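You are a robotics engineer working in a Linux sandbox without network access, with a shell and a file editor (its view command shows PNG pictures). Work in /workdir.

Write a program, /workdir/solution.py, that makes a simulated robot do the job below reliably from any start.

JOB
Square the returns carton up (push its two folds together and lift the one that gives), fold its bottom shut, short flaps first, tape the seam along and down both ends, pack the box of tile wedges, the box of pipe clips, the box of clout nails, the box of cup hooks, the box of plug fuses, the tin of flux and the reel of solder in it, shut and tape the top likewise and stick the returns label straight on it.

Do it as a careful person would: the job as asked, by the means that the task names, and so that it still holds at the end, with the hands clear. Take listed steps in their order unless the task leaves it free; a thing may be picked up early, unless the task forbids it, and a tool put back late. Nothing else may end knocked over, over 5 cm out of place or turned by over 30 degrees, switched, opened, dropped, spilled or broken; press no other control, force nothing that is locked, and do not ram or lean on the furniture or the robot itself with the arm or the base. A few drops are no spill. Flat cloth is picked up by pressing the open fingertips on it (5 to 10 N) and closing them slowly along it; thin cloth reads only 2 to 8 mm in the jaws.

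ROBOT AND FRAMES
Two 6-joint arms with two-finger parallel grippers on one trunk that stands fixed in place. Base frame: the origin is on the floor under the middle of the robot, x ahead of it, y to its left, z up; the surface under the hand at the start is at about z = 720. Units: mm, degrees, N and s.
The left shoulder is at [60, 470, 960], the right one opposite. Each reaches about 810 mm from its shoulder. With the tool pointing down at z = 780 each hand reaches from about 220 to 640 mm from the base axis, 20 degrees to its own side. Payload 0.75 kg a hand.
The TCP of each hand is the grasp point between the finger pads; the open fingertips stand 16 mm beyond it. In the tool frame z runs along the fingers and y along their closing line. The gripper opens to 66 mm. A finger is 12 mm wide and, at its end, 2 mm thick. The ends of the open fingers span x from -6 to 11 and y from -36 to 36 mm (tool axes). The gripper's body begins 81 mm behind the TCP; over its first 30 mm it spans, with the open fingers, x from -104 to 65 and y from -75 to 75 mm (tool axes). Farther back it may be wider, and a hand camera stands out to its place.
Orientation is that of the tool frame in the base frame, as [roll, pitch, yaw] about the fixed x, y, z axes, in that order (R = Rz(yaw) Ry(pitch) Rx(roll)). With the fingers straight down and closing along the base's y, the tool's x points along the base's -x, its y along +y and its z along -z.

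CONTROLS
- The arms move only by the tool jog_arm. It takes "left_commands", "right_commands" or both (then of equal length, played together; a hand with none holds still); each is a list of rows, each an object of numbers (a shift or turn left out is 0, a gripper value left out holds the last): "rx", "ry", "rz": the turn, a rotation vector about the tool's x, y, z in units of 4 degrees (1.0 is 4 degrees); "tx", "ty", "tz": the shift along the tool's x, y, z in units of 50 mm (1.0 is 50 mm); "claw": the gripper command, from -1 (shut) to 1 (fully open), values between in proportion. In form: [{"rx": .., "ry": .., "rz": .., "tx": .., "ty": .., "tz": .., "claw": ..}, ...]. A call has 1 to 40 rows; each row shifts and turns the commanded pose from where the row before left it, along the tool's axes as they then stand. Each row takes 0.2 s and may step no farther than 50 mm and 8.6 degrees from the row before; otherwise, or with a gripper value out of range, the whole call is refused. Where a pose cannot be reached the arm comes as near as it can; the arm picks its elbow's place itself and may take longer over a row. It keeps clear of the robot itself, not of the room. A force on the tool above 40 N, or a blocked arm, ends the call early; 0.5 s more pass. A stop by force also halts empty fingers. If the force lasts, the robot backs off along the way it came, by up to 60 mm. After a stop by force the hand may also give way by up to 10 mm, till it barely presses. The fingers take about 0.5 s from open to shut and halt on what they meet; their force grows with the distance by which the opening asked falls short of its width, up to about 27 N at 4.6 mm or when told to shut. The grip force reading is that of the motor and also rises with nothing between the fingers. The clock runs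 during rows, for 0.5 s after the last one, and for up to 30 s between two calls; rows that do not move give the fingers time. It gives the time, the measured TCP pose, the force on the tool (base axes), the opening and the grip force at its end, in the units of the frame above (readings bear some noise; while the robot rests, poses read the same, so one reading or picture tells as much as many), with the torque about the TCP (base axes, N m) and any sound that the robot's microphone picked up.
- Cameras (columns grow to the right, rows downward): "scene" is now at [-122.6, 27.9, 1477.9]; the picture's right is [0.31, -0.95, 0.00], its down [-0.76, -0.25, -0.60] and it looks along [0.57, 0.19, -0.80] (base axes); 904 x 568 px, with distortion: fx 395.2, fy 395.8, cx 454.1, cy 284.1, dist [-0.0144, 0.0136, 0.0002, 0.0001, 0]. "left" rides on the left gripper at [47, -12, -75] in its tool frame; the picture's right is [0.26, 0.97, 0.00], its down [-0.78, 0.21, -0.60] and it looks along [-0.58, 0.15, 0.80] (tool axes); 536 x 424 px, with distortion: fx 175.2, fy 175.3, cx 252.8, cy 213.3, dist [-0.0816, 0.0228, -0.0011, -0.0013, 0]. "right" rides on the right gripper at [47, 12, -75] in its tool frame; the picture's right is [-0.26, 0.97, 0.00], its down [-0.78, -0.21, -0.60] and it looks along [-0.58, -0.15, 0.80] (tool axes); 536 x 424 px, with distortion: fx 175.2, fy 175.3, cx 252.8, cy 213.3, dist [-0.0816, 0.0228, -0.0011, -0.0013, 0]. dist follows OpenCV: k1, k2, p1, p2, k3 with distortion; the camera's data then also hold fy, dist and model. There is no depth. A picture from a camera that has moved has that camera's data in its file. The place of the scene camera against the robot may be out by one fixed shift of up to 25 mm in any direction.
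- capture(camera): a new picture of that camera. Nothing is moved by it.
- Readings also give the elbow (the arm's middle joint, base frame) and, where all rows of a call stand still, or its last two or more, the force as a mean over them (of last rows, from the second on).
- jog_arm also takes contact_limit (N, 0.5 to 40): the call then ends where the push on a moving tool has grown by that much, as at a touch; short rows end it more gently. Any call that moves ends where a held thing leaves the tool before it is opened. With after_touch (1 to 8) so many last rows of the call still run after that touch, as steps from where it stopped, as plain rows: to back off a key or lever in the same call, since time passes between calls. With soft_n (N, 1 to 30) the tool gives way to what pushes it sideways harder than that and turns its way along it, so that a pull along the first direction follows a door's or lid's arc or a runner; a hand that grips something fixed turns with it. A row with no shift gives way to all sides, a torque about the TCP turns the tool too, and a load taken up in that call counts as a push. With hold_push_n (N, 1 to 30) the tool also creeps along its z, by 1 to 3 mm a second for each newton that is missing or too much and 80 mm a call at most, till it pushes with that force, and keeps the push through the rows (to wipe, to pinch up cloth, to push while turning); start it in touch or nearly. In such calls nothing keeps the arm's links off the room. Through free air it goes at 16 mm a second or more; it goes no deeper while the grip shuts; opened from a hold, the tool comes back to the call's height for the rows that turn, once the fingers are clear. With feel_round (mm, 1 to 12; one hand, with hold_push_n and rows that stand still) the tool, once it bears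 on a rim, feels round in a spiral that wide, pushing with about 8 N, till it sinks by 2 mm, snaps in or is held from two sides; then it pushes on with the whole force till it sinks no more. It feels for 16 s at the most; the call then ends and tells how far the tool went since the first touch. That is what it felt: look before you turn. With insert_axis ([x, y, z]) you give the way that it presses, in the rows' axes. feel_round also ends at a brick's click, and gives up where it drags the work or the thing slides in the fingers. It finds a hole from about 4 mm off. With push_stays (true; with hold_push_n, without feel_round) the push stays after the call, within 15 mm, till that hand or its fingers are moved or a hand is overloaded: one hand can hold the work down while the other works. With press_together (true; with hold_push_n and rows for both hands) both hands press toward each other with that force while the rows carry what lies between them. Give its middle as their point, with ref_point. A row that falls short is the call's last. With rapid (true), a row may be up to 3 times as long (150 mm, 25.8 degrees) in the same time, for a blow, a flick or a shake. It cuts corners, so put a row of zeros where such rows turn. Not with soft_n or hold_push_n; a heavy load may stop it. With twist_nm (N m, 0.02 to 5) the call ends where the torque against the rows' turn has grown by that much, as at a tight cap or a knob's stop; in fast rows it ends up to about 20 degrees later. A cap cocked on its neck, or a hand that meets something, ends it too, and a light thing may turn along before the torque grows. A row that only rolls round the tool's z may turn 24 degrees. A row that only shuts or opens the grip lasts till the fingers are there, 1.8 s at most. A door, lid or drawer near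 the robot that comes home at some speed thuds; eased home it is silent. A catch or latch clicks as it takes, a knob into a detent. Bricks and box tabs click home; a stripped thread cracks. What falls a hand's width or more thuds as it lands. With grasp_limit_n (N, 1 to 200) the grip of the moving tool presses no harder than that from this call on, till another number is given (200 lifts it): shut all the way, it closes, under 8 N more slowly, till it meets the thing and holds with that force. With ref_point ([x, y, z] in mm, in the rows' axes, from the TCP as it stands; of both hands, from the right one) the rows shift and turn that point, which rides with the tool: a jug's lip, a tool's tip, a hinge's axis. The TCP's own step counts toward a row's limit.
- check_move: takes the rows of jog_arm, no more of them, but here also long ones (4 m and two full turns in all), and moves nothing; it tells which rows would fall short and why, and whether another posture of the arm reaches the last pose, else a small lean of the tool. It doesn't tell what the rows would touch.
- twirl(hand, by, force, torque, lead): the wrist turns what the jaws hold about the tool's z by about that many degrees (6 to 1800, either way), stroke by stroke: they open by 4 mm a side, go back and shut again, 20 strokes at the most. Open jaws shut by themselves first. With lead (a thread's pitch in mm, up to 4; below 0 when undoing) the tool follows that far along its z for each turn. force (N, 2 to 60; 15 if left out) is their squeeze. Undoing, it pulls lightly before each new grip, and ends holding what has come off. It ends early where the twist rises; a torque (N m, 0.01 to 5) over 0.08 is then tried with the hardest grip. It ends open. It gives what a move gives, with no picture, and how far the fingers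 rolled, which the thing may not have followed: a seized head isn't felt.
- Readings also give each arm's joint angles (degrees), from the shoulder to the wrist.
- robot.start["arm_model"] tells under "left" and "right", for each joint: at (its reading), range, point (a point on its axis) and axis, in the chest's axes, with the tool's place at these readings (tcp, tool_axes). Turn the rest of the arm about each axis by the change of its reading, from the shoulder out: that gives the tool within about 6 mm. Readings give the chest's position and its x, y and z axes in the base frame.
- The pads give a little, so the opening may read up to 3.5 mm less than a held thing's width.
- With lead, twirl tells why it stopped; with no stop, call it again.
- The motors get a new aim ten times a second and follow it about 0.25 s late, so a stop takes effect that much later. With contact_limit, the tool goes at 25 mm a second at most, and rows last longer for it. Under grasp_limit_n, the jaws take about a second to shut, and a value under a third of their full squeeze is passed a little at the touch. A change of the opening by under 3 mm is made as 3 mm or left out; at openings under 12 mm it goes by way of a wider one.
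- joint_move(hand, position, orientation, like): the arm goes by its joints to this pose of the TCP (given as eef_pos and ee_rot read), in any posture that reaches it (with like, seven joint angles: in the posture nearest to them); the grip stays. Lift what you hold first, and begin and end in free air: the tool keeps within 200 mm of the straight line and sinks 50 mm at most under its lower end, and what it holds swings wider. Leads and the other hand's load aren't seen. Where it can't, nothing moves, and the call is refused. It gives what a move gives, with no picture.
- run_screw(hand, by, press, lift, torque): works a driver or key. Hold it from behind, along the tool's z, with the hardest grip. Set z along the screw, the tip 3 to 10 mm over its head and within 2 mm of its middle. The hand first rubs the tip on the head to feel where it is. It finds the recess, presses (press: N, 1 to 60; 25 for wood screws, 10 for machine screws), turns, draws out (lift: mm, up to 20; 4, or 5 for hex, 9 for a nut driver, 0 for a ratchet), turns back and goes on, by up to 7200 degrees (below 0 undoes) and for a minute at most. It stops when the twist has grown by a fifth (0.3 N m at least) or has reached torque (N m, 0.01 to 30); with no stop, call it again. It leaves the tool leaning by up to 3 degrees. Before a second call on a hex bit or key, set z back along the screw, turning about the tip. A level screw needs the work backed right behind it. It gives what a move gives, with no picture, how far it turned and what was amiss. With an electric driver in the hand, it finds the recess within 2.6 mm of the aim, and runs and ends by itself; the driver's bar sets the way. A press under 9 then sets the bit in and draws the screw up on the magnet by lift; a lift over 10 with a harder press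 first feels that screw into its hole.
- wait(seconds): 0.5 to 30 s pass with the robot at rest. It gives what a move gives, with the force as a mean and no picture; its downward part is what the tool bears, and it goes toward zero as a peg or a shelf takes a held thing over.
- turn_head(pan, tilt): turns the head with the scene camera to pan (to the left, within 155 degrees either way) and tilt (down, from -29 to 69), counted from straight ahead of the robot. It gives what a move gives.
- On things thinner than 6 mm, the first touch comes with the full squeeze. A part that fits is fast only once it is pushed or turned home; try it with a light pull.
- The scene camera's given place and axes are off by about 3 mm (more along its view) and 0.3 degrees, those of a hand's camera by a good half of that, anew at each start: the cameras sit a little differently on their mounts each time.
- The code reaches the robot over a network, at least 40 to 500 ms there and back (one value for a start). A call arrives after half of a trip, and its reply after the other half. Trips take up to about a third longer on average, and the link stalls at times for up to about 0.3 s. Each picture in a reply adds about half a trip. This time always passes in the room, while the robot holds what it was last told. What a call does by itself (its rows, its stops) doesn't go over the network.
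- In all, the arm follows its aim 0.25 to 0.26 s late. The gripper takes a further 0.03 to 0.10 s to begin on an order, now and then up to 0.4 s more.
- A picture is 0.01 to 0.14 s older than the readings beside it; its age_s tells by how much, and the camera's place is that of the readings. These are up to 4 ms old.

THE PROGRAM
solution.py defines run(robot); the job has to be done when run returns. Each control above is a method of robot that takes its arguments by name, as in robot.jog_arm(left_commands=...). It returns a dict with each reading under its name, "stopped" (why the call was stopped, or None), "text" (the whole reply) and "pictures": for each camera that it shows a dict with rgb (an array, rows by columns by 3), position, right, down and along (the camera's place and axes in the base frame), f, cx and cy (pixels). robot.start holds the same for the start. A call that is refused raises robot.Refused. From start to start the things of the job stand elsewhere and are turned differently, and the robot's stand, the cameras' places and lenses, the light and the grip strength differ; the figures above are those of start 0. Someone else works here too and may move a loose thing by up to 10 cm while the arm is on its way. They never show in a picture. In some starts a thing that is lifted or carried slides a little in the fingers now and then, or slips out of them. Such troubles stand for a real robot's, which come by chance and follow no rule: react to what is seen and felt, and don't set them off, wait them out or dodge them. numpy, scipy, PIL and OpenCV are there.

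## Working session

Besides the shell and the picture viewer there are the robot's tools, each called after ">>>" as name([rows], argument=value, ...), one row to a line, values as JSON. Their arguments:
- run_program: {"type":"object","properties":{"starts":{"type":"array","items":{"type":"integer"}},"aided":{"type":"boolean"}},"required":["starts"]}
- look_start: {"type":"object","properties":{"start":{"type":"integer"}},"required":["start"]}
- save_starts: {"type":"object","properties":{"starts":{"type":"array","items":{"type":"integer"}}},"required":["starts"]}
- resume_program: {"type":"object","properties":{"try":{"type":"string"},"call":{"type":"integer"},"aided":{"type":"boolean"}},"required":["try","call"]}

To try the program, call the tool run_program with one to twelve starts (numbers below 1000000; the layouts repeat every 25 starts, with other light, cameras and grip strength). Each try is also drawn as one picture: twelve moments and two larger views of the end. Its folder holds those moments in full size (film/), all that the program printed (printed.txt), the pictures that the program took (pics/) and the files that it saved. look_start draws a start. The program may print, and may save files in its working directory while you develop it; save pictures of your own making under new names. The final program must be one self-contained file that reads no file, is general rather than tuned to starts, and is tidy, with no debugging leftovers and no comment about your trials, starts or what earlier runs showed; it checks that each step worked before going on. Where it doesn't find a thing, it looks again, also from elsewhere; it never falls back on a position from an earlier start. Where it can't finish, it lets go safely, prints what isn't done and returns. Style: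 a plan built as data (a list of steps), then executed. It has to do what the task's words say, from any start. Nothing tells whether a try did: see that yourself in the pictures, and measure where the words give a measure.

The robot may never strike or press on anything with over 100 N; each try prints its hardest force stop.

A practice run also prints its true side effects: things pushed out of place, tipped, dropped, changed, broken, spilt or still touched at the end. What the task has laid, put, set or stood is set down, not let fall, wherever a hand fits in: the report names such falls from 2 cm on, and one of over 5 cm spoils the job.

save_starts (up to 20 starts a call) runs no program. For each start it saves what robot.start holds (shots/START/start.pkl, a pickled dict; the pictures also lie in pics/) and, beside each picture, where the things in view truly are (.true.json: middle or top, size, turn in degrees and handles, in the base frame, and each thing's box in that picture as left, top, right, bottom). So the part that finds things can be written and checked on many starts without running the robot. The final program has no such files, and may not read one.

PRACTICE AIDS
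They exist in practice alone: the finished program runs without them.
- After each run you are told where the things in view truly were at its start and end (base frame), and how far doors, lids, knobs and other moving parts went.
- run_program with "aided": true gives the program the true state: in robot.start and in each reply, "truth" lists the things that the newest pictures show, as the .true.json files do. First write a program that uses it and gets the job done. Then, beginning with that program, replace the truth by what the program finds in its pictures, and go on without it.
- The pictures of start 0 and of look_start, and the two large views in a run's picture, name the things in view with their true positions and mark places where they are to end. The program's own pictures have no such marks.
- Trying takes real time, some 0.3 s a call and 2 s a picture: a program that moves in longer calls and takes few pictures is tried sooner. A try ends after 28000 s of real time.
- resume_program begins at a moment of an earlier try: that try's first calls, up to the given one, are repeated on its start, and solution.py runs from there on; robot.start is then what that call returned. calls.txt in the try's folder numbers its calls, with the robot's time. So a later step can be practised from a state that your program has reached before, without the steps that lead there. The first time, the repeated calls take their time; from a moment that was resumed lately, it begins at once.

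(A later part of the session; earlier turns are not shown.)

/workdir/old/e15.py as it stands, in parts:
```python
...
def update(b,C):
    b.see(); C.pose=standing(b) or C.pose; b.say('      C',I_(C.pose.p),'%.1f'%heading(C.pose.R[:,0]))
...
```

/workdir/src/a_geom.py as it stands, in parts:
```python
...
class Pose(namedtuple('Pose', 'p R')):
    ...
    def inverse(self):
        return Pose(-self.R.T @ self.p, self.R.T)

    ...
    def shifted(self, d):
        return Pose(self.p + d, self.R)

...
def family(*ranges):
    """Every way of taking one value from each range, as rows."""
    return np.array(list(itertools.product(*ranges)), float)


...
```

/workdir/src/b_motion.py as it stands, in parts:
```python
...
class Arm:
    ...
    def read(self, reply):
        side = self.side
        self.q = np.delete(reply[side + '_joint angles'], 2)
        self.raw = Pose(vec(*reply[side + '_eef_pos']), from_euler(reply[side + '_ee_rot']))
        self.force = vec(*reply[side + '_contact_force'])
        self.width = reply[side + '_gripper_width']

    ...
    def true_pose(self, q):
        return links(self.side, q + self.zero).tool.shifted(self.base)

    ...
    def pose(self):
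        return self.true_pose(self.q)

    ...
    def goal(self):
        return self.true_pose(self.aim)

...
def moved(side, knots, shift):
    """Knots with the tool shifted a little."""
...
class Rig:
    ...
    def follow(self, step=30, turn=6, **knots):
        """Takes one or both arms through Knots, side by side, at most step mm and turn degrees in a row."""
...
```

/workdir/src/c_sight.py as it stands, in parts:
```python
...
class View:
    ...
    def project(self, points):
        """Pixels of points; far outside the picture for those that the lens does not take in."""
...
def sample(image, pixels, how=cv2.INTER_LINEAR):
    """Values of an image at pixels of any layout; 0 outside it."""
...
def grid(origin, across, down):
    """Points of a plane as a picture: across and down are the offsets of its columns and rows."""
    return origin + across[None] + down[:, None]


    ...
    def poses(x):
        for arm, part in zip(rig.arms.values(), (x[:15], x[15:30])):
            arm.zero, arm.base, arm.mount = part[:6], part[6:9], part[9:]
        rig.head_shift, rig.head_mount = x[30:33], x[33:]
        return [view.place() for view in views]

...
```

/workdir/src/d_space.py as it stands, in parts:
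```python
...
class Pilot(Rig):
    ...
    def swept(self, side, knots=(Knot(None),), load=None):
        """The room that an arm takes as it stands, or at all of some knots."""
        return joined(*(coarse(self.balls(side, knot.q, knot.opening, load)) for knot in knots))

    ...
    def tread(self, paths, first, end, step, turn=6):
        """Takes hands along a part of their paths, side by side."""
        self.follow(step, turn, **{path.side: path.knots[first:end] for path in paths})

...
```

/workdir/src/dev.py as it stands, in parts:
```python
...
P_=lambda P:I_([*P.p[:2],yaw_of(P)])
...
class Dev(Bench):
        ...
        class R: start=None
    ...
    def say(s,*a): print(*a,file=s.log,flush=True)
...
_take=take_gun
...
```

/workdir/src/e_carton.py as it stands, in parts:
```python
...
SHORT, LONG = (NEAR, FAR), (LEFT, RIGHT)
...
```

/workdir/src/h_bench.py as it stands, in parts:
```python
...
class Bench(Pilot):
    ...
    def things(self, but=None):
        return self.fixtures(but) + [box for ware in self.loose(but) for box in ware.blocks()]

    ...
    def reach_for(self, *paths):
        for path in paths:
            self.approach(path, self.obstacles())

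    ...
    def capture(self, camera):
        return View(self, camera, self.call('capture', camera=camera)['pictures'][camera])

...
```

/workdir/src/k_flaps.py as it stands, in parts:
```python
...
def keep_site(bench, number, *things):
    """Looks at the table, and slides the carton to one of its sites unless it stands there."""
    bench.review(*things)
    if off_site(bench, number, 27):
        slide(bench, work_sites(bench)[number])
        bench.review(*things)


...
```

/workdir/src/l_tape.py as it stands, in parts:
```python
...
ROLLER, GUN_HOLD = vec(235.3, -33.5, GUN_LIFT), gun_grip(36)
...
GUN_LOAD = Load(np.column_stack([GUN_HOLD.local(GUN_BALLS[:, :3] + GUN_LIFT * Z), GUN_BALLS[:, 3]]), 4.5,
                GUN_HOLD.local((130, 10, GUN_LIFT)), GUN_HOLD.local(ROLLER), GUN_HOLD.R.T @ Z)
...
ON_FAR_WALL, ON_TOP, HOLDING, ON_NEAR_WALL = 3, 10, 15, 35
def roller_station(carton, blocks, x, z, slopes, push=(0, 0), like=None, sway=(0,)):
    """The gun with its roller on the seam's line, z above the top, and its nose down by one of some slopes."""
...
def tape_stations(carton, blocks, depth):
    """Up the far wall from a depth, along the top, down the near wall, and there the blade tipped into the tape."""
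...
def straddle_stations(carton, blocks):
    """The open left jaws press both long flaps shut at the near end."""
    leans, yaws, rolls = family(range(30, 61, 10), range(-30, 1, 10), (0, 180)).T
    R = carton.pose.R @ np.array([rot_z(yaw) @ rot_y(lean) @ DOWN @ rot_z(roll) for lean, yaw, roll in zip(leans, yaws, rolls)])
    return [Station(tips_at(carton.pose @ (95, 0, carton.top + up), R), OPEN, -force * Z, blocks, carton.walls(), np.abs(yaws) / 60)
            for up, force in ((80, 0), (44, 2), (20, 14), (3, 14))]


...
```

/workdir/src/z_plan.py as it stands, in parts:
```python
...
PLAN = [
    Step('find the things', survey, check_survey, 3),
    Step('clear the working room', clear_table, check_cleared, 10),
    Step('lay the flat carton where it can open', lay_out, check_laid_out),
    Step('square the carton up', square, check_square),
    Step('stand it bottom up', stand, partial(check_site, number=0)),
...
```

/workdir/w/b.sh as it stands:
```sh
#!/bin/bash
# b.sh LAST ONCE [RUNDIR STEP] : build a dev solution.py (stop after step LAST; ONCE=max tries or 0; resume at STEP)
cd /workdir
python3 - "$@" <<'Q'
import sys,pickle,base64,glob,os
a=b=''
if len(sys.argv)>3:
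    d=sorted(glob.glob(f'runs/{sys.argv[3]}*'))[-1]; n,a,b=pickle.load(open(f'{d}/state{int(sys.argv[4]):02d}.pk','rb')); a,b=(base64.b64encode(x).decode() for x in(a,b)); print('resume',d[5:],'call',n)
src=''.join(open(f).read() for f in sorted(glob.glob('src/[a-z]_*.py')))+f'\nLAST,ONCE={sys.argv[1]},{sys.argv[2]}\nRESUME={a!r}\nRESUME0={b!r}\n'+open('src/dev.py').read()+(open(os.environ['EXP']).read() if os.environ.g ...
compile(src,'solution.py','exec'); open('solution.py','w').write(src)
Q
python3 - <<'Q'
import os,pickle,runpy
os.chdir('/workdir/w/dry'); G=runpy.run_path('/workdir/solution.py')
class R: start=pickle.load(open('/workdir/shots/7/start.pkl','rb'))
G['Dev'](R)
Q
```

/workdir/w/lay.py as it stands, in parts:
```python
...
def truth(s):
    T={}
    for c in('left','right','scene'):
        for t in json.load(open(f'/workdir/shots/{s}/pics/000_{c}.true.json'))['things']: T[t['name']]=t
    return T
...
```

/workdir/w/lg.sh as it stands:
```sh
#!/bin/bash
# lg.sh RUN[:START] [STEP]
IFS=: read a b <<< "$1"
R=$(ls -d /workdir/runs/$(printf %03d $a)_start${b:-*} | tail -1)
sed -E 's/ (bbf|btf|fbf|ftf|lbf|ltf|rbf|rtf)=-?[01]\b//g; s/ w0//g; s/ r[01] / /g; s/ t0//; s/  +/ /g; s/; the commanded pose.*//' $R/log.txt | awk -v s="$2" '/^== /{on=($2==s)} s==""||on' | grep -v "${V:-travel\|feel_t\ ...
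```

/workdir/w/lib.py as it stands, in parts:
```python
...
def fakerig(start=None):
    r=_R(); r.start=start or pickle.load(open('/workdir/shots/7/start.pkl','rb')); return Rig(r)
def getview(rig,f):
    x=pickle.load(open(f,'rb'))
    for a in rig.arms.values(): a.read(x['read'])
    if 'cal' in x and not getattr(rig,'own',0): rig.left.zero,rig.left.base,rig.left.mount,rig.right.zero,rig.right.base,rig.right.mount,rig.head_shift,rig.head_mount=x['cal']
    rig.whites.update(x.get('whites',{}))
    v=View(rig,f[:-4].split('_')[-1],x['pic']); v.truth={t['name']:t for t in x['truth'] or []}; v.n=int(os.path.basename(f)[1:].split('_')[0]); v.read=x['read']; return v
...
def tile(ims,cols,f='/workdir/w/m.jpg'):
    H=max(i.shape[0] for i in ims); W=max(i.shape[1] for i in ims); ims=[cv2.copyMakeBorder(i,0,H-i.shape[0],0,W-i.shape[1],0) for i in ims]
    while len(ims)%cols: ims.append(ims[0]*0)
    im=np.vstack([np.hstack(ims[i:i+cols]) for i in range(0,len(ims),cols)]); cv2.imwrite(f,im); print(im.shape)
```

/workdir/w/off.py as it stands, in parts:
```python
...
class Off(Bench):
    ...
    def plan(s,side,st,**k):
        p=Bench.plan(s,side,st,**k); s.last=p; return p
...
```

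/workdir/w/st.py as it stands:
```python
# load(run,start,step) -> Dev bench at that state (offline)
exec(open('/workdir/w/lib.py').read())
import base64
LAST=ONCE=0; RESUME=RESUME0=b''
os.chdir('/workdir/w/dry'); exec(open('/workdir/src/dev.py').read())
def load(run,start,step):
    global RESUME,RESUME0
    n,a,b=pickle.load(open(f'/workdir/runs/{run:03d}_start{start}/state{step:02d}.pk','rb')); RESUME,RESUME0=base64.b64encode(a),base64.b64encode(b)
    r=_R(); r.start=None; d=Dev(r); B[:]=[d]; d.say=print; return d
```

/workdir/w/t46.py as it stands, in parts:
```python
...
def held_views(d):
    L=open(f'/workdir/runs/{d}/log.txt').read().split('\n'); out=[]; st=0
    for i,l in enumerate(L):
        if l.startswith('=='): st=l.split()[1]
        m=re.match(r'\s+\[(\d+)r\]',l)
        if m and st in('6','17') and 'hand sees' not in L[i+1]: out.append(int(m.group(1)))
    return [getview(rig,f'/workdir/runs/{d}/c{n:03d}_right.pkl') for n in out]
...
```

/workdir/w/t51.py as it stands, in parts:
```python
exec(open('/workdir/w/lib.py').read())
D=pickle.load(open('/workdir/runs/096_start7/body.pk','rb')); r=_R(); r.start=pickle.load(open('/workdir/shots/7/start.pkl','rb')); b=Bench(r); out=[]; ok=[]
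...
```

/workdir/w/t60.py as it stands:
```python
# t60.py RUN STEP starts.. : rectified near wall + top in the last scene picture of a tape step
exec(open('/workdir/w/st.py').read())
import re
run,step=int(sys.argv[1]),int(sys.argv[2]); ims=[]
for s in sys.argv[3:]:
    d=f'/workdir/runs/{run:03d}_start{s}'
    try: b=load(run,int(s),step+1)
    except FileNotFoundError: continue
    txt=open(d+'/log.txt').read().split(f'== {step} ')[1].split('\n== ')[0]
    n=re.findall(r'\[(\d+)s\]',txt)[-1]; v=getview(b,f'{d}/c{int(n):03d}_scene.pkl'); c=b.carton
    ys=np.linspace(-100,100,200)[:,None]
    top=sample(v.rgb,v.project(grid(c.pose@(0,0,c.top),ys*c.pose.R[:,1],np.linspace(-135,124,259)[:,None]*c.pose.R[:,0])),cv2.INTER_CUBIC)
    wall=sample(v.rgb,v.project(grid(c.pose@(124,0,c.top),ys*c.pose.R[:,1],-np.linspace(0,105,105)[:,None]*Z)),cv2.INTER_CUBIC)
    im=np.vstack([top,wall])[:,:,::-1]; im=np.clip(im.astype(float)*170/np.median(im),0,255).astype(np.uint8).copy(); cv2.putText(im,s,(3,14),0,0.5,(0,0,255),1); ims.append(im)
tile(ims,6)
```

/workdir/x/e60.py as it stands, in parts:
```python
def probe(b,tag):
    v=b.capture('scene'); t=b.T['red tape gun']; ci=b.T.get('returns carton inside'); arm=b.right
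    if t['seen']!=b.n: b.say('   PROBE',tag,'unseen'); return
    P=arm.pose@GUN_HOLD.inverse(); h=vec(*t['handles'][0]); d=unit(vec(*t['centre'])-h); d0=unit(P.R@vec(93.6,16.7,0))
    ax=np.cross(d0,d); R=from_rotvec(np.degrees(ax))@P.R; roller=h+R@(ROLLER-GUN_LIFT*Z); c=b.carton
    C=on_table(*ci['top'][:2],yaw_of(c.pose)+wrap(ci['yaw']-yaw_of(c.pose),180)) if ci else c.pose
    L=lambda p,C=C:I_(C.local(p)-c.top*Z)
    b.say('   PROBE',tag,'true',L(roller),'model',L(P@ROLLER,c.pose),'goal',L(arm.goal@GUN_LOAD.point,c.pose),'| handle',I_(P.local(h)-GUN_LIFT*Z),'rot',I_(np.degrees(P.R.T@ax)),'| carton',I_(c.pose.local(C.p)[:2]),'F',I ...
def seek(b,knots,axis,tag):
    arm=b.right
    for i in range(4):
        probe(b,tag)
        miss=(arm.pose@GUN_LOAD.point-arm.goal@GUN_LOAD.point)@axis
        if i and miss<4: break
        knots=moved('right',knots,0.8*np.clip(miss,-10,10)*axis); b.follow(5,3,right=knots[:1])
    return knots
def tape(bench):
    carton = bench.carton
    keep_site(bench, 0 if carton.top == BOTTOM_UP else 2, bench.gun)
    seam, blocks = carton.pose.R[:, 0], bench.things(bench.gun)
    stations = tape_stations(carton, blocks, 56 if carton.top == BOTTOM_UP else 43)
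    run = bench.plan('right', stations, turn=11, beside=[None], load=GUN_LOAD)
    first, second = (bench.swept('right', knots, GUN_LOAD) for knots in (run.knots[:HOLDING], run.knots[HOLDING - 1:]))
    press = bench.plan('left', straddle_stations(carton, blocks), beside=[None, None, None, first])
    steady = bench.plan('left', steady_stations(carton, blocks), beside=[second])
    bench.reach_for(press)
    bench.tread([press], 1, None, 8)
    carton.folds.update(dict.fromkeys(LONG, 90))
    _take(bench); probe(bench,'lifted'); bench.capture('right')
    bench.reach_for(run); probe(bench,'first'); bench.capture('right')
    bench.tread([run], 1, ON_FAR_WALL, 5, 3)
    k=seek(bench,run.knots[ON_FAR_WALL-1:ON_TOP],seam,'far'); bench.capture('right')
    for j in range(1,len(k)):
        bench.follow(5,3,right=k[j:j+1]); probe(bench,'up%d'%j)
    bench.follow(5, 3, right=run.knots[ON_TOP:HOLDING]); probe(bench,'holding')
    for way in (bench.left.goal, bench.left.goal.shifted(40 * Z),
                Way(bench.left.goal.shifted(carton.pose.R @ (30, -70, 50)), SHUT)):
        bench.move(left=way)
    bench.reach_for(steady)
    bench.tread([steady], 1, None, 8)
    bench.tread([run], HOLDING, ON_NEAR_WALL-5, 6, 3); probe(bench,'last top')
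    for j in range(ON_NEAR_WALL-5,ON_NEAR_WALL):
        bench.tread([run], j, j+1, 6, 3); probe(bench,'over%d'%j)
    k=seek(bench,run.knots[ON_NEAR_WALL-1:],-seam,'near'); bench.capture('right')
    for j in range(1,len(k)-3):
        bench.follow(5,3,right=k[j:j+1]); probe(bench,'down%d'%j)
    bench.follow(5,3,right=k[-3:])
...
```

```bash
cd /workdir; python3 - <<'Q'
exec(open('/workdir/w/lib.py').read())
import re
rig=fakerig(); ims=[]
for s in (146,138):
    d=f'/workdir/runs/098_start{s}'; L=open(d+'/log.txt').read().split('== 6')[1].split('== 7')[0]
    ns=re.findall(r'\[(\d+)r\]',L)[2:6]
    for n in ns:
        v=getview(rig,f'{d}/c{int(n):03d}_right.pkl'); im=(255*(v.rgb[...,::-1]/255.)**.75).astype(np.uint8).copy(); cv2.putText(im,f'{s} {n}',(110,20),0,.6,(0,255,255)); ims.append(im[:360,100:420])
tile(ims,4)
Q
```

```text
(720, 1280, 3)
```

View /workdir/w/m.jpg

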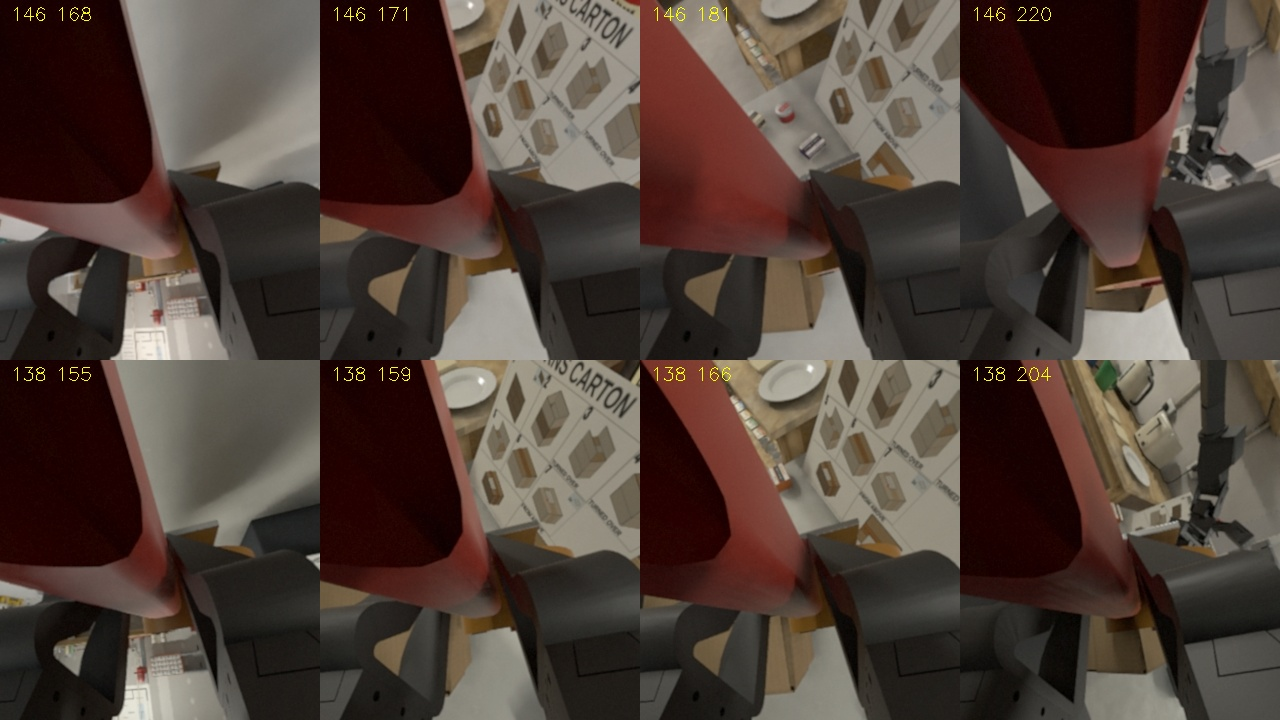

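```bash
cd /workdir; python3 - <<'Q'
s=open('/workdir/x/e60.py').read()
head=s[:s.index('def seek')]
open('/workdir/x/probe.py','w').write(head)
open('/workdir/x/e61.py','w').write(head+'''
def tape(bench):
    carton = bench.carton; arm=bench.right
    keep_site(bench, 0, bench.gun)
    seam, blocks = carton.pose.R[:, 0], bench.things(bench.gun)
    run = bench.plan('right', tape_stations(carton, blocks, 56), turn=11, beside=[None], load=GUN_LOAD)
    first = bench.swept('right', run.knots[:HOLDING], GUN_LOAD)
    press = bench.plan('left', straddle_stations(carton, blocks), beside=[None, None, None, first])
    bench.reach_for(press)
    bench.tread([press], 1, None, 8)
    carton.folds.update(dict.fromkeys(LONG, 90))
    _take(bench)
    bench.reach_for(run); probe(bench,'first')
    bench.follow(5,3,left=[press.knots[-1]._replace(push=press.knots[-1].push-5*seam)])
    bench.tread([run], 1, ON_FAR_WALL, 5, 3); probe(bench,'ff6')
    k=run.knots[ON_FAR_WALL-1]
    for f in (8,10,12,14,16,18,20,22):
        k=k._replace(push=f*seam); k=moved('right',[k],4*Z)[0]
        bench.follow(5,3,right=[k]); probe(bench,'ff%d'%f); bench.say('   L',bench.left.force,bench.left.pose.p-bench.left.goal.p,bench.last['right_grasp_force'])
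        if arm.width>28: break
    bench.capture('right')
PLAN[6]=PLAN[6]._replace(act=tape,check=lambda b:None)
''')
Q
EXP=x/e61.py w/b.sh 6 1 098_start146 6
```

```text
resume 098_start146 call 153
```

>>> resume_program(try="098_start146", call=153, aided=true)

```text
start 146: the program ran to its end; ended at 499 s after 35 calls; force stops 0; side effects: returns back bottom is still touched; returns front bottom is still touched; returns gun is still touched; picture: runs/099_start146/film.png
truly, at the start (base frame, mm): box of tile wedges middle [490.0, 319.0, 738.0], turned 22.0 degrees; returns carton inside top [263.0, -15.0, 808.0], turned -81.0 degrees; box of pipe clips middle [307.0, 271.0, 737.0], turned -166.0 degrees; box of clout nails middle [350.0, 359.0, 736.0], turned -95.0 degrees; box of cup hooks middle [274.0, 368.0, 734.0], turned -71.0 degrees; box of plug fuses middle [610.0, 153.0, 731.0], turned 16.0 degrees; tin of flux middle [597.0, 298.0, 737.0], turned -162.0 degrees; reel of solder middle [485.0, 209.0, 734.0], turned 25.0 degrees; returns label middle [711.0, -259.0, 795.0], turned -77.0 degrees; returns carton front top flap middle [400.0, 7.0, 722.0], turned to 0.0 degrees (shut 90.0, open 0.0); returns carton left wall middle [301.0, 27.0, 729.0], turned to 2.0 degrees (shut 90.0, open 0.0); returns carton left top flap middle [390.0, 41.0, 729.0], turned to 0.0 degrees (shut 90.0, open 0.0); returns carton back wall middle [334.0, -176.0, 732.0], turned to 178.0 degrees (shut 90.0, open 0.0); returns carton back top flap middle [427.0, -160.0, 732.0], turned to 0.0 degrees (shut 90.0, open 0.0); returns carton front bottom flap middle [214.0, -23.0, 722.0], turned to 0.0 degrees (shut 90.0, open 0.0); returns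 carton left bottom flap middle [212.0, 12.0, 729.0], turned to 0.0 degrees (shut 90.0, open 0.0)
truly, at the end (base frame, mm): returns carton middle [401.0, 23.0, 863.0], turned 164.0 degrees; box of tile wedges middle [490.0, 319.0, 738.0], turned 22.0 degrees; returns carton inside top [374.0, -60.0, 908.0], turned 164.0 degrees; box of pipe clips middle [307.0, 271.0, 737.0], turned -166.0 degrees; box of clout nails middle [350.0, 359.0, 736.0], turned -95.0 degrees; box of cup hooks middle [274.0, 368.0, 734.0], turned -71.0 degrees; box of plug fuses middle [610.0, 153.0, 731.0], turned 16.0 degrees; tin of flux middle [597.0, 298.0, 737.0], turned -162.0 degrees; reel of solder middle [412.0, 267.0, 734.0], turned 30.0 degrees; returns label middle [711.0, -259.0, 795.0], turned -77.0 degrees; returns carton right bottom flap middle [295.0, -39.0, 904.0], turned to 91.3 degrees (shut 90.0, open 0.0); red tape gun middle [536.0, -84.0, 1018.0], turned -49.0 degrees; returns carton right wall middle [257.0, -26.0, 856.0], turned to 87.7 degrees (shut 90.0, open 0.0); returns carton back bottom flap middle [356.0, -100.0, 913.0], turned to 90.3 degrees (shut 90.0, open 0.0); returns carton front bottom flap middle [386.0, -18.0, 913.0], turned to 90.3 degrees (shut 90.0, open 0.0); returns carton back wall middle [347.0, -142.0, 863.0], turned to 92.3 degrees (shut 90.0, open 0.0)
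truly, parts that move: returns carton front top flap turns from 90 (shut) to 0 (open) degrees: 0 at the start, 0 to 5 on the way, -0 at the end; returns carton left wall turns from 90 (shut) to 0 (open) degrees: 2 at the start, 2 to 135 on the way, 87.7 at the end; returns carton left top flap turns from 90 (shut) to 0 (open) degrees: 0 at the start, 0 to 0 on the way, 0 at the end; returns carton back wall turns from 90 (shut) to 0 (open) degrees: 178 at the start, 45 to 178 on the way, 92.3 at the end; returns carton back top flap turns from 90 (shut) to 0 (open) degrees: 0 at the start, -2.6 to 3.4 on the way, 1.4 at the end; returns carton front bottom flap turns from 90 (shut) to 0 (open) degrees: 0 at the start, -1.5 to 90.3 on the way, 90.3 at the end; returns carton left bottom flap turns from 90 (shut) to 0 (open) degrees: 0 at the start, 0 to 147.7 on the way, 90.2 at the end; returns carton back bottom flap turns from 90 (shut) to 0 (open) degrees: 0 at the start, -4.2 to 90.3 on the way, 90.3 at the end
done
```

```bash
cd /workdir; cat > w/pr.sh <<'Q'
#!/bin/bash
# pr.sh RUN[:START] STEP : probes with sounds
W=220 /workdir/w/lg.sh $1 $2 | grep -E "PROBE|heard|cover|^ L |!!|TROUBLE|Error|ends" | sed -E 's/^[0-9]+ [a-z_]+ R.*w[0-9]+ heard/heard/; s/ PROBE//; s/heard://g' | awk '/^(rip|snap|thud)/{printf "   <%s>",$0; next}/^ L /{printf " %s",$0; next}{printf "\n%s",$0}' | cut -c1-${C:-190}; echo
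Q
chmod +x w/pr.sh; w/pr.sh 99 6
```

```text
 first true -159,2,-55 model -161,-2,-51 goal -161,0,-56 | handle 4,2,-9 rot 0,-1,-1 | carton -2,-7 F 4,3,-4 w22.0
 ff6 true -134,0,-66 model -119,-4,-59 goal -136,0,-56 | handle 4,-3,-8 rot 0,-1,5 | carton -2,-7 F -9,-5,-3 w22.4
 ff8 true -134,-3,-65 model -110,-6,-57 goal -136,0,-52 | handle 5,-5,-9 rot 0,-1,7 | carton -2,-7 F -4,-1,-8 w22.8  L [ 0.6 1.9 19.5] [15.78557487 5.26590421 3.34022223] 21.0
 ff10 true -136,-5,-58 model -105,-11,-49 goal -136,1,-48 | handle 5,-5,-8 rot 0,-2,9 | carton -1,-7 F -6,-1,-7 w23.2  L [-0.2 2.3 20.3] [15.86900613 4.81863422 3.92636805] 21.2
 ff12 true -136,-6,-55 model -95,-13,-46 goal -136,1,-44 | handle 5,-8,-10 rot 0,-2,12 | carton -1,-7 F -5,0,-7 w24.3  L [-1.4 2.4 19.5] [15.86900613 4.81863422 3.92636805] 20.4
 ff14 true -134,-7,-54 model -86,-15,-42 goal -136,1,-41 | handle 7,-8,-10 rot 0,-3,14 | carton -1,-7 F -6,-2,-7 w25.5  L [-1.4 2.3 20.8] [15.86900613 4.81863422 3.92636805] 21.3   <rip>
 ff16 true -137,-7,-50 model -81,-17,-37 goal -136,1,-37 | handle 7,-9,-10 rot 1,-3,16 | carton 2,-7 F -9,-1,-7 w25.8  L [-0.7 1.8 22.6] [16.18993319 4.65644651 4.36161554] 20.9
 ff18 true -136,-7,-45 model -77,-18,-33 goal -137,2,-33 | handle 6,-8,-10 rot 1,-3,15 | carton 5,-7 F -8,0,-6 w26.2  L [-1.1 0.9 23.5] [14.73903704 3.66982413 4.79775197] 21.6
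 ff20 true -137,-9,-41 model -71,-20,-28 goal -137,2,-29 | handle 6,-9,-10 rot 1,-3,16 | carton 8,-7 F -10,0,-6 w27.0  L [-1.2 1.7 21.9] [13.93347994 2.81510418 5.3854524 ] 21.2
 ff22 true -137,-11,-39 model -65,-22,-24 goal -137,2,-25 | handle 7,-9,-10 rot 1,-3,18 | carton 10,-7 F -9,-2,-7 w28.1  L [-1.9 1.8 22.1] [13.04579769 2.40698772 5.3854524 ] 21.2
```

```bash
cd /workdir; cat > w/t61.py <<'Q'
# t61.py RUN STEP starts.. : rectified near wall in the last scene picture of a step
exec(open('/workdir/w/st.py').read())
import re
run,step=int(sys.argv[1]),int(sys.argv[2]); ims=[]
for s in sys.argv[3:]:
    d=f'/workdir/runs/{run:03d}_start{s}'
    try: b=load(run,int(s),step+1)
    except FileNotFoundError: continue
    txt=open(d+'/log.txt').read().split(f'== {step} ')[1].split('\n== ')[0]
    n=re.findall(r'\[(\d+)s\]',txt)[-1]; v=getview(b,f'{d}/c{int(n):03d}_scene.pkl'); c=b.carton
    ys=np.linspace(-100,100,200)[:,None]
    im=sample(v.rgb,v.project(grid(c.pose@(124,0,c.top),ys*c.pose.R[:,1],-np.linspace(0,115,115)[:,None]*Z)),cv2.INTER_CUBIC)[:,:,::-1]
    im=np.clip(im.astype(float)*150/np.median(im),0,255).astype(np.uint8).copy(); cv2.putText(im,s,(3,14),0,0.5,(0,0,255),1); ims.append(im)
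tile(ims,6)
Q
python3 w/t61.py 98 7 137 138 140 142; cp w/m.jpg w/m1.jpg; python3 w/t61.py 97 7 135 137 138 140 142 143 146 147 148 149; python3 -c "
import cv2,numpy as np
cv2.imwrite('/workdir/w/m.jpg',np.vstack([cv2.imread('/workdir/w/m1.jpg'),cv2.imread('/workdir/w/m.jpg')]))"; grep -n "heard" runs/098_start142/log.txt | head -3 | cut -c1-200; python3 - <<'Q'
import pickle
for n in (165,167,169,171,173):
    try:
        x=pickle.load(open(f'/workdir/runs/098_start142/c{n:03d}_scene.pkl','rb')); print(n,x['read'].get('heard'))
    except Exception as e: pass
Q
```

```text
(115, 1200, 3)
(230, 1200, 3)
212:169 tape R 510,-98,1062 e -2,2,-4 r1 F 11,2,-4 w23 heard:rip
218:173 tape R 509,-97,1085 e -2,3,-5 r1 F 6,-2,-7 w23 heard:rip
233:183 tape R 356,-46,1078 e -4,4,-6 r1 F 1,-1,0 w22 heard:rip, rip, rip
```

View /workdir/w/m.jpg

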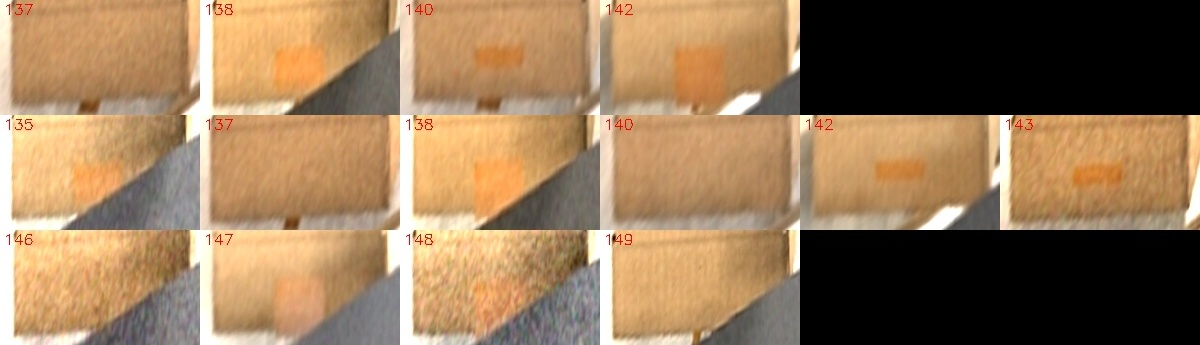

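```bash
cd /workdir; python3 - <<'Q'
exec(open('/workdir/w/lib.py').read())
rig=fakerig(); v=getview(rig,'/workdir/runs/098_start142/c057_scene.pkl')
t=[t for n,t in v.truth.items() if 'leaf' in n or 'instr' in n or 'sheet' in n]; print(list(v.truth)[:30]); 
import glob
best=[]
for f in sorted(glob.glob('/workdir/runs/098_start142/c*_right.pkl'))[-6:]: print(f[-14:],end=' ')
im=v.rgb[...,::-1]; cv2.imwrite('/workdir/w/m.jpg',cv2.resize(im[0:260,330:800],None,fx=2.7,fy=2.7,interpolation=cv2.INTER_CUBIC))
Q
```

```text
['box of tile wedges', 'returns carton inside', 'box of pipe clips', 'box of clout nails', 'box of cup hooks', 'box of plug fuses', 'tin of flux', 'reel of solder', 'returns label', 'red tape gun', 'returns carton back bottom flap', 'returns carton back wall']
```

View /workdir/w/m.jpg

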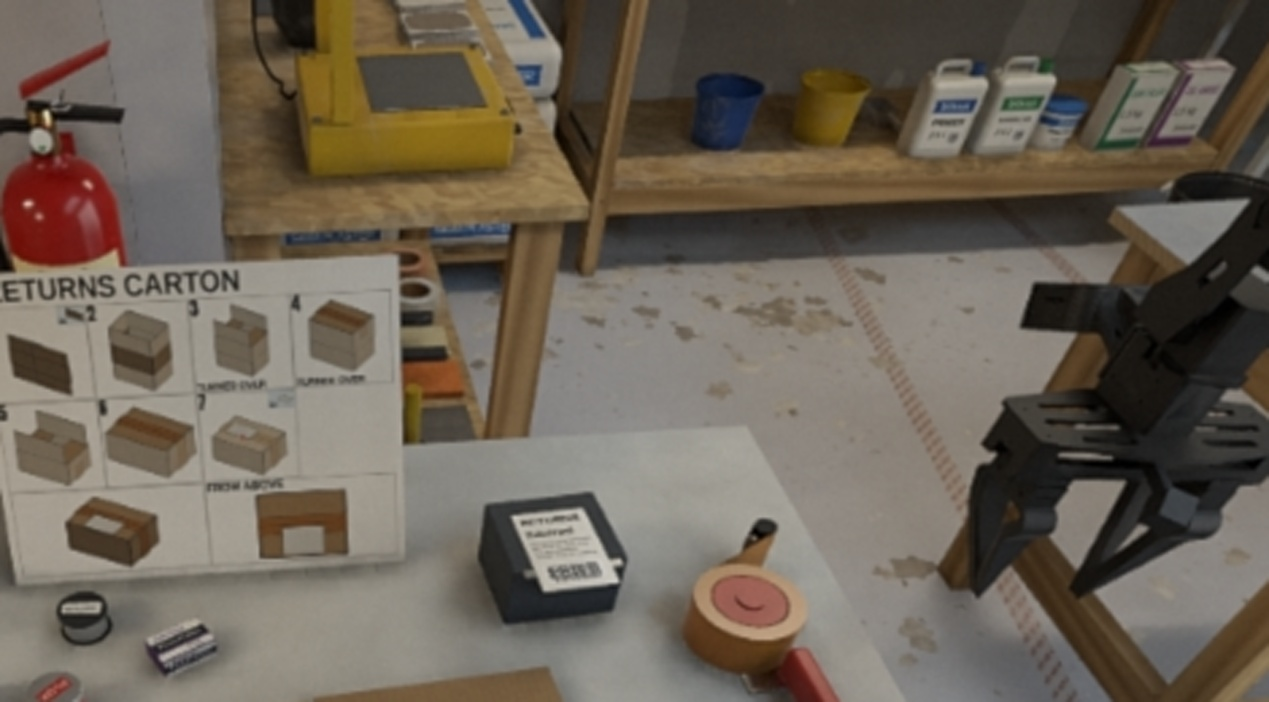

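```bash
cd /workdir; sed -n 1,135p src/h_bench.py
```

```text
# ---------------------------------------------------------------- the things on the table

class Thing:
    """A thing on the table: its looks, the boxes that it fills, the hand on its side and where to search for it."""

    def __init__(self, name, parts, boxes, side, area, yaws):
        self.name, self.parts, self.boxes, self.side, self.area, self.yaws = name, parts, boxes, side, area, yaws
        self.middle = np.concatenate([part.points for part in parts]).mean(0)
        self.pose, self.near, self.setting = None, None, parts

    def lose(self):
        """Forgets the pose, but not the whereabouts."""
        if self.pose:
            self.pose, self.near = None, self.pose.p

    def blocks(self, pose=None):
        return [block(pose or self.pose, low, high) for low, high in self.boxes]


class Ware(Thing):
    """One of the things to pack. Its pose lies under its middle, with x along its length."""

    def __init__(self, name, size, looks, paint):
        self.size, self.round, self.slot = vec(*size), looks is not box_parts, None
        half = self.size / 2 * (0.9 if self.round else 1)
        super().__init__(name, looks(size, paint), [((-half[0], -half[1], 0), (half[0], half[1], size[2]))], 'left',
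                         ((170, -340), (780, 520)), range(0, 180, 15))
        self.grip, self.opening = max(size[2] - 20, 9), min(size[1] + 16, OPEN)
        self.setting = amid_table(self.parts)


WARES = [('box of tile wedges', (75, 50, 36), box_parts, 'yellow'), ('box of pipe clips', (75, 48, 34), box_parts, 'blue'),
         ('box of clout nails', (70, 45, 32), box_parts, 'orange'), ('box of cup hooks', (70, 45, 28), box_parts, 'green'),
         ('box of plug fuses', (60, 40, 22), box_parts, 'purple'), ('tin of flux', (52, 52, 34), tin_parts, 'red'),
         ('reel of solder', (52, 52, 28), reel_parts, 'sooty')]
REST = vec(0, -20, 112, 0, 88, 0)
HAND_CAMERA = vec(47, 0, -75)
ALL_OVER = ((250, 300), (250, 120), (520, 300), (540, 60), (540, -160), (280, -300))
POOR, LEAFLET_LEAN = 0.15, 30


class Bench(Pilot):
    """The robot and what it has seen on its table."""

    def __init__(self, robot):
        super().__init__(robot)
        self.wares = [Ware(*row) for row in WARES]
        self.gun = Thing('tape gun', GUN_PARTS, [((-60, -12, 0), (80, 12, 45)), ((76, -30, 0), (188, 80, 56)),
                                                 ((180, -48, 0), (249, 10, 56))],
                         'right', ((140, -700), (640, -160)), range(-48, 49, 6))
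        self.label = Thing('returns label', LABEL_PARTS, [((-57, -60, 0), (84, 60, LABEL_LIFT + 1))],
                           'right', ((400, -620), (820, -60)), range(-54, 55, 6))
        self.carton = self.reserved = self.gun_home = self.label_grip = None
        self.low, self.high = vec(175, -900), vec(700, 900)
        self.unexplored = [block(WORLD, (175, -900, TABLE), (900, 900, 815)), block(WORLD, (690, -600, TABLE), (900, 600, 1020))]
        self.leaflet = []

    def loose(self, but=None):
        """The wares that lie on the table."""
        return [ware for ware in self.wares if ware.pose and ware.slot is None and ware is not but]

    def fixtures(self, but=None):
        known = [thing for thing in (self.gun, self.label) if thing.pose and thing is not but]
        return self.unexplored + self.leaflet + [box for thing in known for box in thing.blocks()]

    def things(self, but=None):
        return self.fixtures(but) + [box for ware in self.loose(but) for box in ware.blocks()]

    def obstacles(self, but=None):
        return self.things(but) + ([self.carton.hull()] if self.carton else [])

    def reach_for(self, *paths):
        for path in paths:
            self.approach(path, self.obstacles())

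    def rest(self, *sides):
        for side in sides or SIDES:
            self.travel(side, REST, self.obstacles())
            if not self.arms[side].exact and not self.arms[side].load.weight:
                self.pin(side)

    def capture(self, camera):
        return View(self, camera, self.call('capture', camera=camera)['pictures'][camera])

    def look(self):
        """A picture of the table with the arms out of the way."""
        self.rest()
        return self.capture('scene')

    def peek(self, side, point, toward=None):
        """A picture of a point from a hand camera near it, if need be from a given side of it."""
        poses = []
        for bearing, slope in family(range(0, 360, 30), (35, 55, 80)):
            back = rot_z(bearing) @ rot_y(-slope) @ X
            hidden = screens(self.carton.hull(), point + 230 * back, point + 25 * back)
            if back @ toward > 0.45 if toward is not None else not hidden:
                turns = [frame(-back, x=X + 0.01) @ rot_z(roll) @ rot_y(45) for roll in range(0, 360, 30)]
                poses += [Pose(point + 230 * back - R @ HAND_CAMERA, R) for R in turns]
        self.reach_for(self.plan(side, [Station(stack(poses), OPEN, NO_PUSH, self.obstacles() + [TOP])], want=30))
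        return self.capture(side)

    def look_at(self, *spots):
        """Pictures of spots on the table, each from the nearer hand that can get there."""
        views = []
        for x, y in spots:
            for side in SIDES if y > 0 else SIDES[::-1]:
                with suppress(OutOfReach):
                    views.append(self.peek(side, vec(x, y, TABLE + 20)))
                    self.rest(side)
                    break
        return views

    def sight(self, thing, views, pose=None, slack=6, size=110):
        """How a thing suits the best of some pictures, near a pose or else near where it was last seen."""
        pose, views = pose or thing.pose, [view.behind(self.carton.hull()) for view in views]
        return fit(lambda: thing.parts, best_views(views, pose @ thing.middle, 4), pose, slack=slack, size=size, leash=30)

    def find(self, thing, views):
        """Searches some pictures for a thing, round its whereabouts if they are known. Tells whether it showed."""
        thing.lose()
        area = thing.area if thing.near is None else (thing.near[:2] - 135, thing.near[:2] + 135)
        views, taken, fits = [view.behind(self.carton.hull()) for view in views], self.obstacles()[len(self.unexplored):], []
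        for pose in search(thing.parts, views, *area, thing.yaws, 20):
            if gap_to_blocks(Balls((pose @ thing.middle)[None], np.zeros(1)), taken) > 12:
                alone = self.sight(thing, views, pose, slack=12, size=70)
                patches, _ = patches_for(thing.setting, best_views(views, alone.pose.p, 9), alone.pose, 0, 70)
                amid = verdict(patches, thing.setting, alone.pose)
                if amid.merit > 0.55 and all(f.seen > 0.45 and f.quality > POOR for f in (alone, amid)):
                    fits.append(amid)
        if fits:
            thing.pose = self.sight(thing, views, max(fits, key=lambda f: f.merit).pose, slack=4).pose
        return bool(fits)
```

```bash
cd /workdir; grep -n "class Pilot" -A125 src/d_space.py | grep -v '^\d*-$' | cut -d- -f2- | sed -n 1,128p
```

```text
145:class Pilot(Rig):
    """The robot, with a sense of the room that its arms need."""

    def balls(self, side, q=None, opening=None, load=None):
        arm = self.arms[side]
        q = arm.aim if q is None else q
        return arm_balls(side, arm.true_pose(q), q, arm.opening if opening is None else opening, load or arm.load)

    def swept(self, side, knots=(Knot(None),), load=None):
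        """The room that an arm takes as it stands, or at all of some knots."""
        return joined(*(coarse(self.balls(side, knot.q, knot.opening, load)) for knot in knots))

    def room_at(self, side, station, picks, q, load, partner):
        balls = arm_balls(side, Pose(station.poses.p[picks], station.poses.R[picks]), q, station.opening, load)
        body = Balls(balls.centres[:, -len(PALM) - len(LIMB_RADII):], balls.radii[-len(PALM) - len(LIMB_RADII):])
        shunned = Block(SLAB.pose.shifted(-1.5 * station.push), SLAB.half + 6)
        gaps = [gap_to_blocks(balls, [*station.avoid, SLAB, shunned]), gap_to_blocks(body, [*station.touch, TOP])]
        return np.min(gaps if partner is None else [*gaps, gap_between(balls, partner) - 15], 0)

    def costs(self, side, stations, want, turn, stay, load, partners):
        """Dynamic programming over the stations' poses and both wrist postures."""
        arm, total, before, trail = self.arms[side], None, None, []
        for station, partner in zip(stations, partners):
            count = len(station.poses.p)
            q, axes = arm.options(station.poses).reshape(-1, 6), np.tile(station.poses.R.reshape(-1, 9), (2, 1))
            own = (strain(q).reshape(2, -1) + station.cost).ravel()
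            live = np.flatnonzero(own < np.inf)
            if total is None:
                apart = np.abs(q[live] - arm.aim)
                reach, came = 0.02 * apart.sum(1) + np.where(stay & (apart.max(1) > 40), np.inf, 0), live
            else:
                was, was_q, was_axes = before
                barred = distance.cdist(q[live], was_q, 'chebyshev') > 40
                if turn is None:
                    barred |= live[:, None] % count != was % count
                else:
                    barred |= axes[live] @ was_axes.T < 1 + 2 * cos_sin(turn)[0]
                step = np.where(barred, np.inf, total + 0.04 * distance.cdist(q[live], was_q))
                reach, came = step.min(1), step.argmin(1)
            keep = reach < np.inf
            if not keep.any():
                raise OutOfReach(f'the {side} hand cannot reach {station.poses.p[0].round()}')
            live, reach, came = live[keep], reach[keep], came[keep]
            picks, back = np.unique(live % count, return_inverse=True)
            room = self.room_at(side, station, picks, q[picks], load, partner)[back]
            keep = room > 0
            if not keep.any():
                raise OutOfReach(f'the {side} hand finds no room at {station.poses.p[0].round()}')
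            live, room = live[keep], room[keep]
            total = reach[keep] + own[live] + 4 * np.maximum(0, 1 - room / want) ** 2
            before = live, q[live], axes[live]
            trail.append((live % count, q[live], came[keep], room))
        return total, trail

    def plan(self, side, stations, want=12, turn=None, stay=False, load=None, beside=None):
        """The best path that takes one pose from each station.

        The whole arm keeps clear of a station's blocks to avoid, and all but the fingers and their load of those to
        touch, if it can by want mm. From station to station the tool turns by turn degrees at most; without turn it
        takes the same pick at all of them. With stay the path begins near the present joint angles. The other arm
        takes the room that beside lists, station by station (None for none), or else stands as it does."""
        partners = beside or [self.swept(other(side))]
        partners = partners + partners[-1:] * len(stations)
        total, trail = self.costs(side, stations, want, turn, stay, load or self.arms[side].load, partners)
        at, knots, picks, room = total.argmin(), [], [], math.inf
        for station, (pick, q, came, gap) in zip(stations[::-1], trail[::-1]):
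            knots.insert(0, Knot(q[at], station.opening, station.push))
            picks.insert(0, pick[at])
            room, at = min(room, gap[at]), came[at]
        return Path(side, knots, picks, total.min() / len(stations), room)

    def rate(self, side, stations, want=12, beside=None):
        """For each pick, the cost of the path that takes it at all stations; infinite where there is none."""
        rates = np.full(len(stations[0].poses.p), np.inf)
        try:
            total, trail = self.costs(side, stations, want, None, False, NO_LOAD, [beside] * len(stations))
        except OutOfReach:
            return rates
        np.minimum.at(rates, trail[-1][0], total / len(stations))
        return rates

    def plan_both(self, left, right, **how):
        """Paths that both hands pass side by side, station by station."""
        stations = {'left': left, 'right': right}
        for side in SIDES:
            first = self.plan(side, stations[side], beside=[None], **how)
            taken = [self.swept(side, [knot]) for knot in first.knots]
            try:
                second = self.plan(other(side), stations[other(side)], beside=taken, **how)
            except OutOfReach:
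                if side == SIDES[-1]:
                    raise
                continue
            return sorted((first, second), key=lambda path: path.side)

    def travel(self, side, goal, blocks):
        """Takes an arm through free air to the given joint angles."""
        arm, partner = self.arms[side], self.swept(other(side))
        if np.abs(goal - arm.aim).max() < 0.1:
            return

        def room(q):
            balls = self.balls(side, q)
            if arm.load.up is not None and (arm.true_pose(q).R @ arm.load.up)[2] < -0.25:
                return -1
            return min(gap_to_blocks(balls, [*blocks, *FURNITURE]), gap_between(balls, partner) - 15)

        step, turn = (25, 4) if arm.load.weight else (40, 7)
        self.follow(step, turn, **{side: [Knot(q) for q in route(side, arm.aim, goal, room)]})
        arm.trail = [goal]
        arm.learn()

    def approach(self, path, blocks):
        """Brings a hand to the beginning of its path."""
        side, (q, opening, _) = path.side, path.knots[0]
        self.travel(side, q, blocks)
        if opening != self.arms[side].opening:
            self.grip(**{side: opening})

    def tread(self, paths, first, end, step, turn=6):
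        """Takes hands along a part of their paths, side by side."""
        self.follow(step, turn, **{path.side: path.knots[first:end] for path in paths})

    def retreat(self, *paths):
        """Takes hands back along their paths without pushing."""
        self.follow(14, **{path.side: slack(path.knots[::-1]) for path in paths})grep: warning: stray \ before d
```

```bash
cd /workdir; cat > w/t62.py <<'Q'
exec(open('/workdir/w/st.py').read())
def slopes(b,run):
    o=[]
    for k in run.knots:
        P=b.right.true_pose(k.q)@GUN_HOLD.inverse(); u=b.carton.pose.R.T@P.R[:,0]; w=b.carton.pose.R.T@P.R[:,2]
        o.append('%d/%d/%d'%(math.degrees(math.atan2(-u[2],-u[0])),math.degrees(math.asin(w[2])),math.degrees(math.asin(w[0]))))
    return ' '.join(o)
for s,step in ((146,6),(140,6),(146,17),(140,17)):
    b=load(97,s,step); c=b.carton; blocks=b.things(b.gun); print(s,step,P_(c.pose))
    run=b.plan('right',tape_stations(c,blocks,44),turn=11,beside=[None],load=GUN_LOAD); print(slopes(b,run))
    first=b.swept('right',run.knots[:HOLDING],GUN_LOAD)
    for x in (95,80,65,50,35):
        st=[s_._replace(poses=s_.poses.shifted((x-95)*c.pose.R[:,0])) for s_ in straddle_stations(c,blocks)]
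        try: p=b.plan('left',st,beside=[None,None,None,first]); print(x,'%.1f %.0f'%(p.cost,p.room),family(range(30,61,10),range(-30,1,10),(0,180))[p.picks[-1]],end=' | ')
        except OutOfReach as e: print(x,'no',end=' | ')
    print()
    for sl in (0,6,12,18,24,30):
        try: p=b.plan('right',[roller_station(c,blocks,x,z,(sl,),(-7,-2)) for x,z in ((150,-5),(137,-20),(137,-48))],beside=[None],load=GUN_LOAD); print(sl,'%.1f %.0f'%(p.cost,p.room),end=' | ')
        except OutOfReach as e: print(sl,'no',end=' | ')
    print()
Q
export OMP_NUM_THREADS=1 OPENBLAS_NUM_THREADS=1; python3 w/t62.py
```

```text
146 6 381,-74,163
84/0/0 85/0/0 85/0/0 85/0/0 84/0/0 84/0/0 80/0/0 80/0/0 80/0/0 80/0/0 70/0/0 61/-3/0 53/-8/0 45/-3/0 45/0/0 50/0/0 53/0/0 53/0/0 53/0/0 53/0/0 53/0/0 54/0/0 54/0/0 53/0/0 54/0/0 53/0/0 54/0/0 54/0/0 53/0/0 45/0/0 37/0/0 29/0/0 29/0/0 29/0/0 29/0/0 29/0/0 34/0/0 42/0/0 50/0/0 56/0/0 61/0/0 57/0/0 58/0/0 57/0/0
95 1.8 13 [ 50.   0. 180.] | 80 1.8 14 [ 50.   0. 180.] | 65 1.9 22 [60.  0.  0.] | 50 1.9 22 [60.  0.  0.] | 35 1.9 28 [60.  0.  0.] | 
0 no | 6 3.6 3 | 12 2.9 26 | 18 2.8 49 | 24 2.8 59 | 30 2.8 64 | 
140 6 367,-73,165
85/0/0 85/0/0 85/0/0 85/0/0 84/0/0 84/0/0 80/0/0 80/0/0 80/0/0 80/0/0 70/0/0 61/0/0 54/-4/-3 45/-3/0 41/0/0 45/0/0 49/0/0 53/0/0 53/0/0 53/0/0 54/0/0 54/0/0 53/0/0 53/0/0 53/0/0 53/0/0 53/0/0 54/0/0 54/0/0 45/0/0 37/0/0 29/0/0 29/0/0 29/0/0 30/0/0 30/0/0 34/0/0 41/0/0 49/0/0 56/0/0 61/0/0 57/0/0 57/0/0 58/0/0
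95 1.8 22 [60.  0.  0.] | 80 1.9 22 [60.  0.  0.] | 65 1.9 22 [60.  0.  0.] | 50 1.9 22 [60.  0.  0.] | 35 1.9 22 [60.  0.  0.] | 
0 no | 6 3.5 3 | 12 2.8 26 | 18 2.8 46 | 24 2.8 51 | 30 2.8 51 | 
146 17 417,-73,157
85/0/0 84/0/0 85/0/0 84/0/0 85/0/0 85/0/0 80/0/0 80/0/0 80/0/0 80/0/0 70/0/0 62/0/-3 53/0/0 54/0/0 53/0/0 54/0/0 54/0/0 53/0/0 54/0/0 54/0/0 54/0/0 54/0/0 53/0/0 54/0/0 54/0/0 53/0/0 54/0/0 54/0/0 54/0/0 46/0/0 38/0/0 29/0/0 29/0/0 29/0/0 29/0/0 29/0/0 34/0/0 42/0/0 50/0/0 56/0/0 61/0/0 57/0/0 57/0/0 58/0/0
95 1.5 16 [ 30.   0. 180.] | 80 1.6 10 [ 30.   0. 180.] | 65 1.7 12 [ 40.   0. 180.] | 50 1.9 7 [ 40.   0. 180.] | 35 1.9 13 [ 50.   0. 180.] | 
0 no | 6 no | 12 no | 18 no | 24 no | 30 2.9 9 | 
140 17 411,-57,153
85/0/0 84/0/0 85/0/0 85/0/0 85/0/0 85/0/0 80/0/0 80/0/0 80/0/0 80/0/0 70/0/-3 61/-4/0 54/0/0 53/0/0 54/0/0 54/0/0 54/0/0 53/0/0 54/0/0 54/0/0 54/0/0 54/0/0 53/0/0 54/0/0 53/0/0 54/0/0 54/0/0 54/0/0 54/0/0 45/0/0 38/0/0 30/0/0 30/0/0 29/0/0 29/0/0 29/0/0 33/0/0 42/0/0 50/0/0 55/0/0 61/0/0 58/0/0 58/0/0 57/0/0
95 1.5 16 [ 30.   0. 180.] | 80 1.5 10 [ 30.   0. 180.] | 65 1.7 12 [ 40.   0. 180.] | 50 1.8 8 [ 40. -30. 180.] | 35 1.9 13 [ 50.   0. 180.] | 
0 no | 6 no | 12 no | 18 no | 24 no | 30 3.0 9 | 
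```

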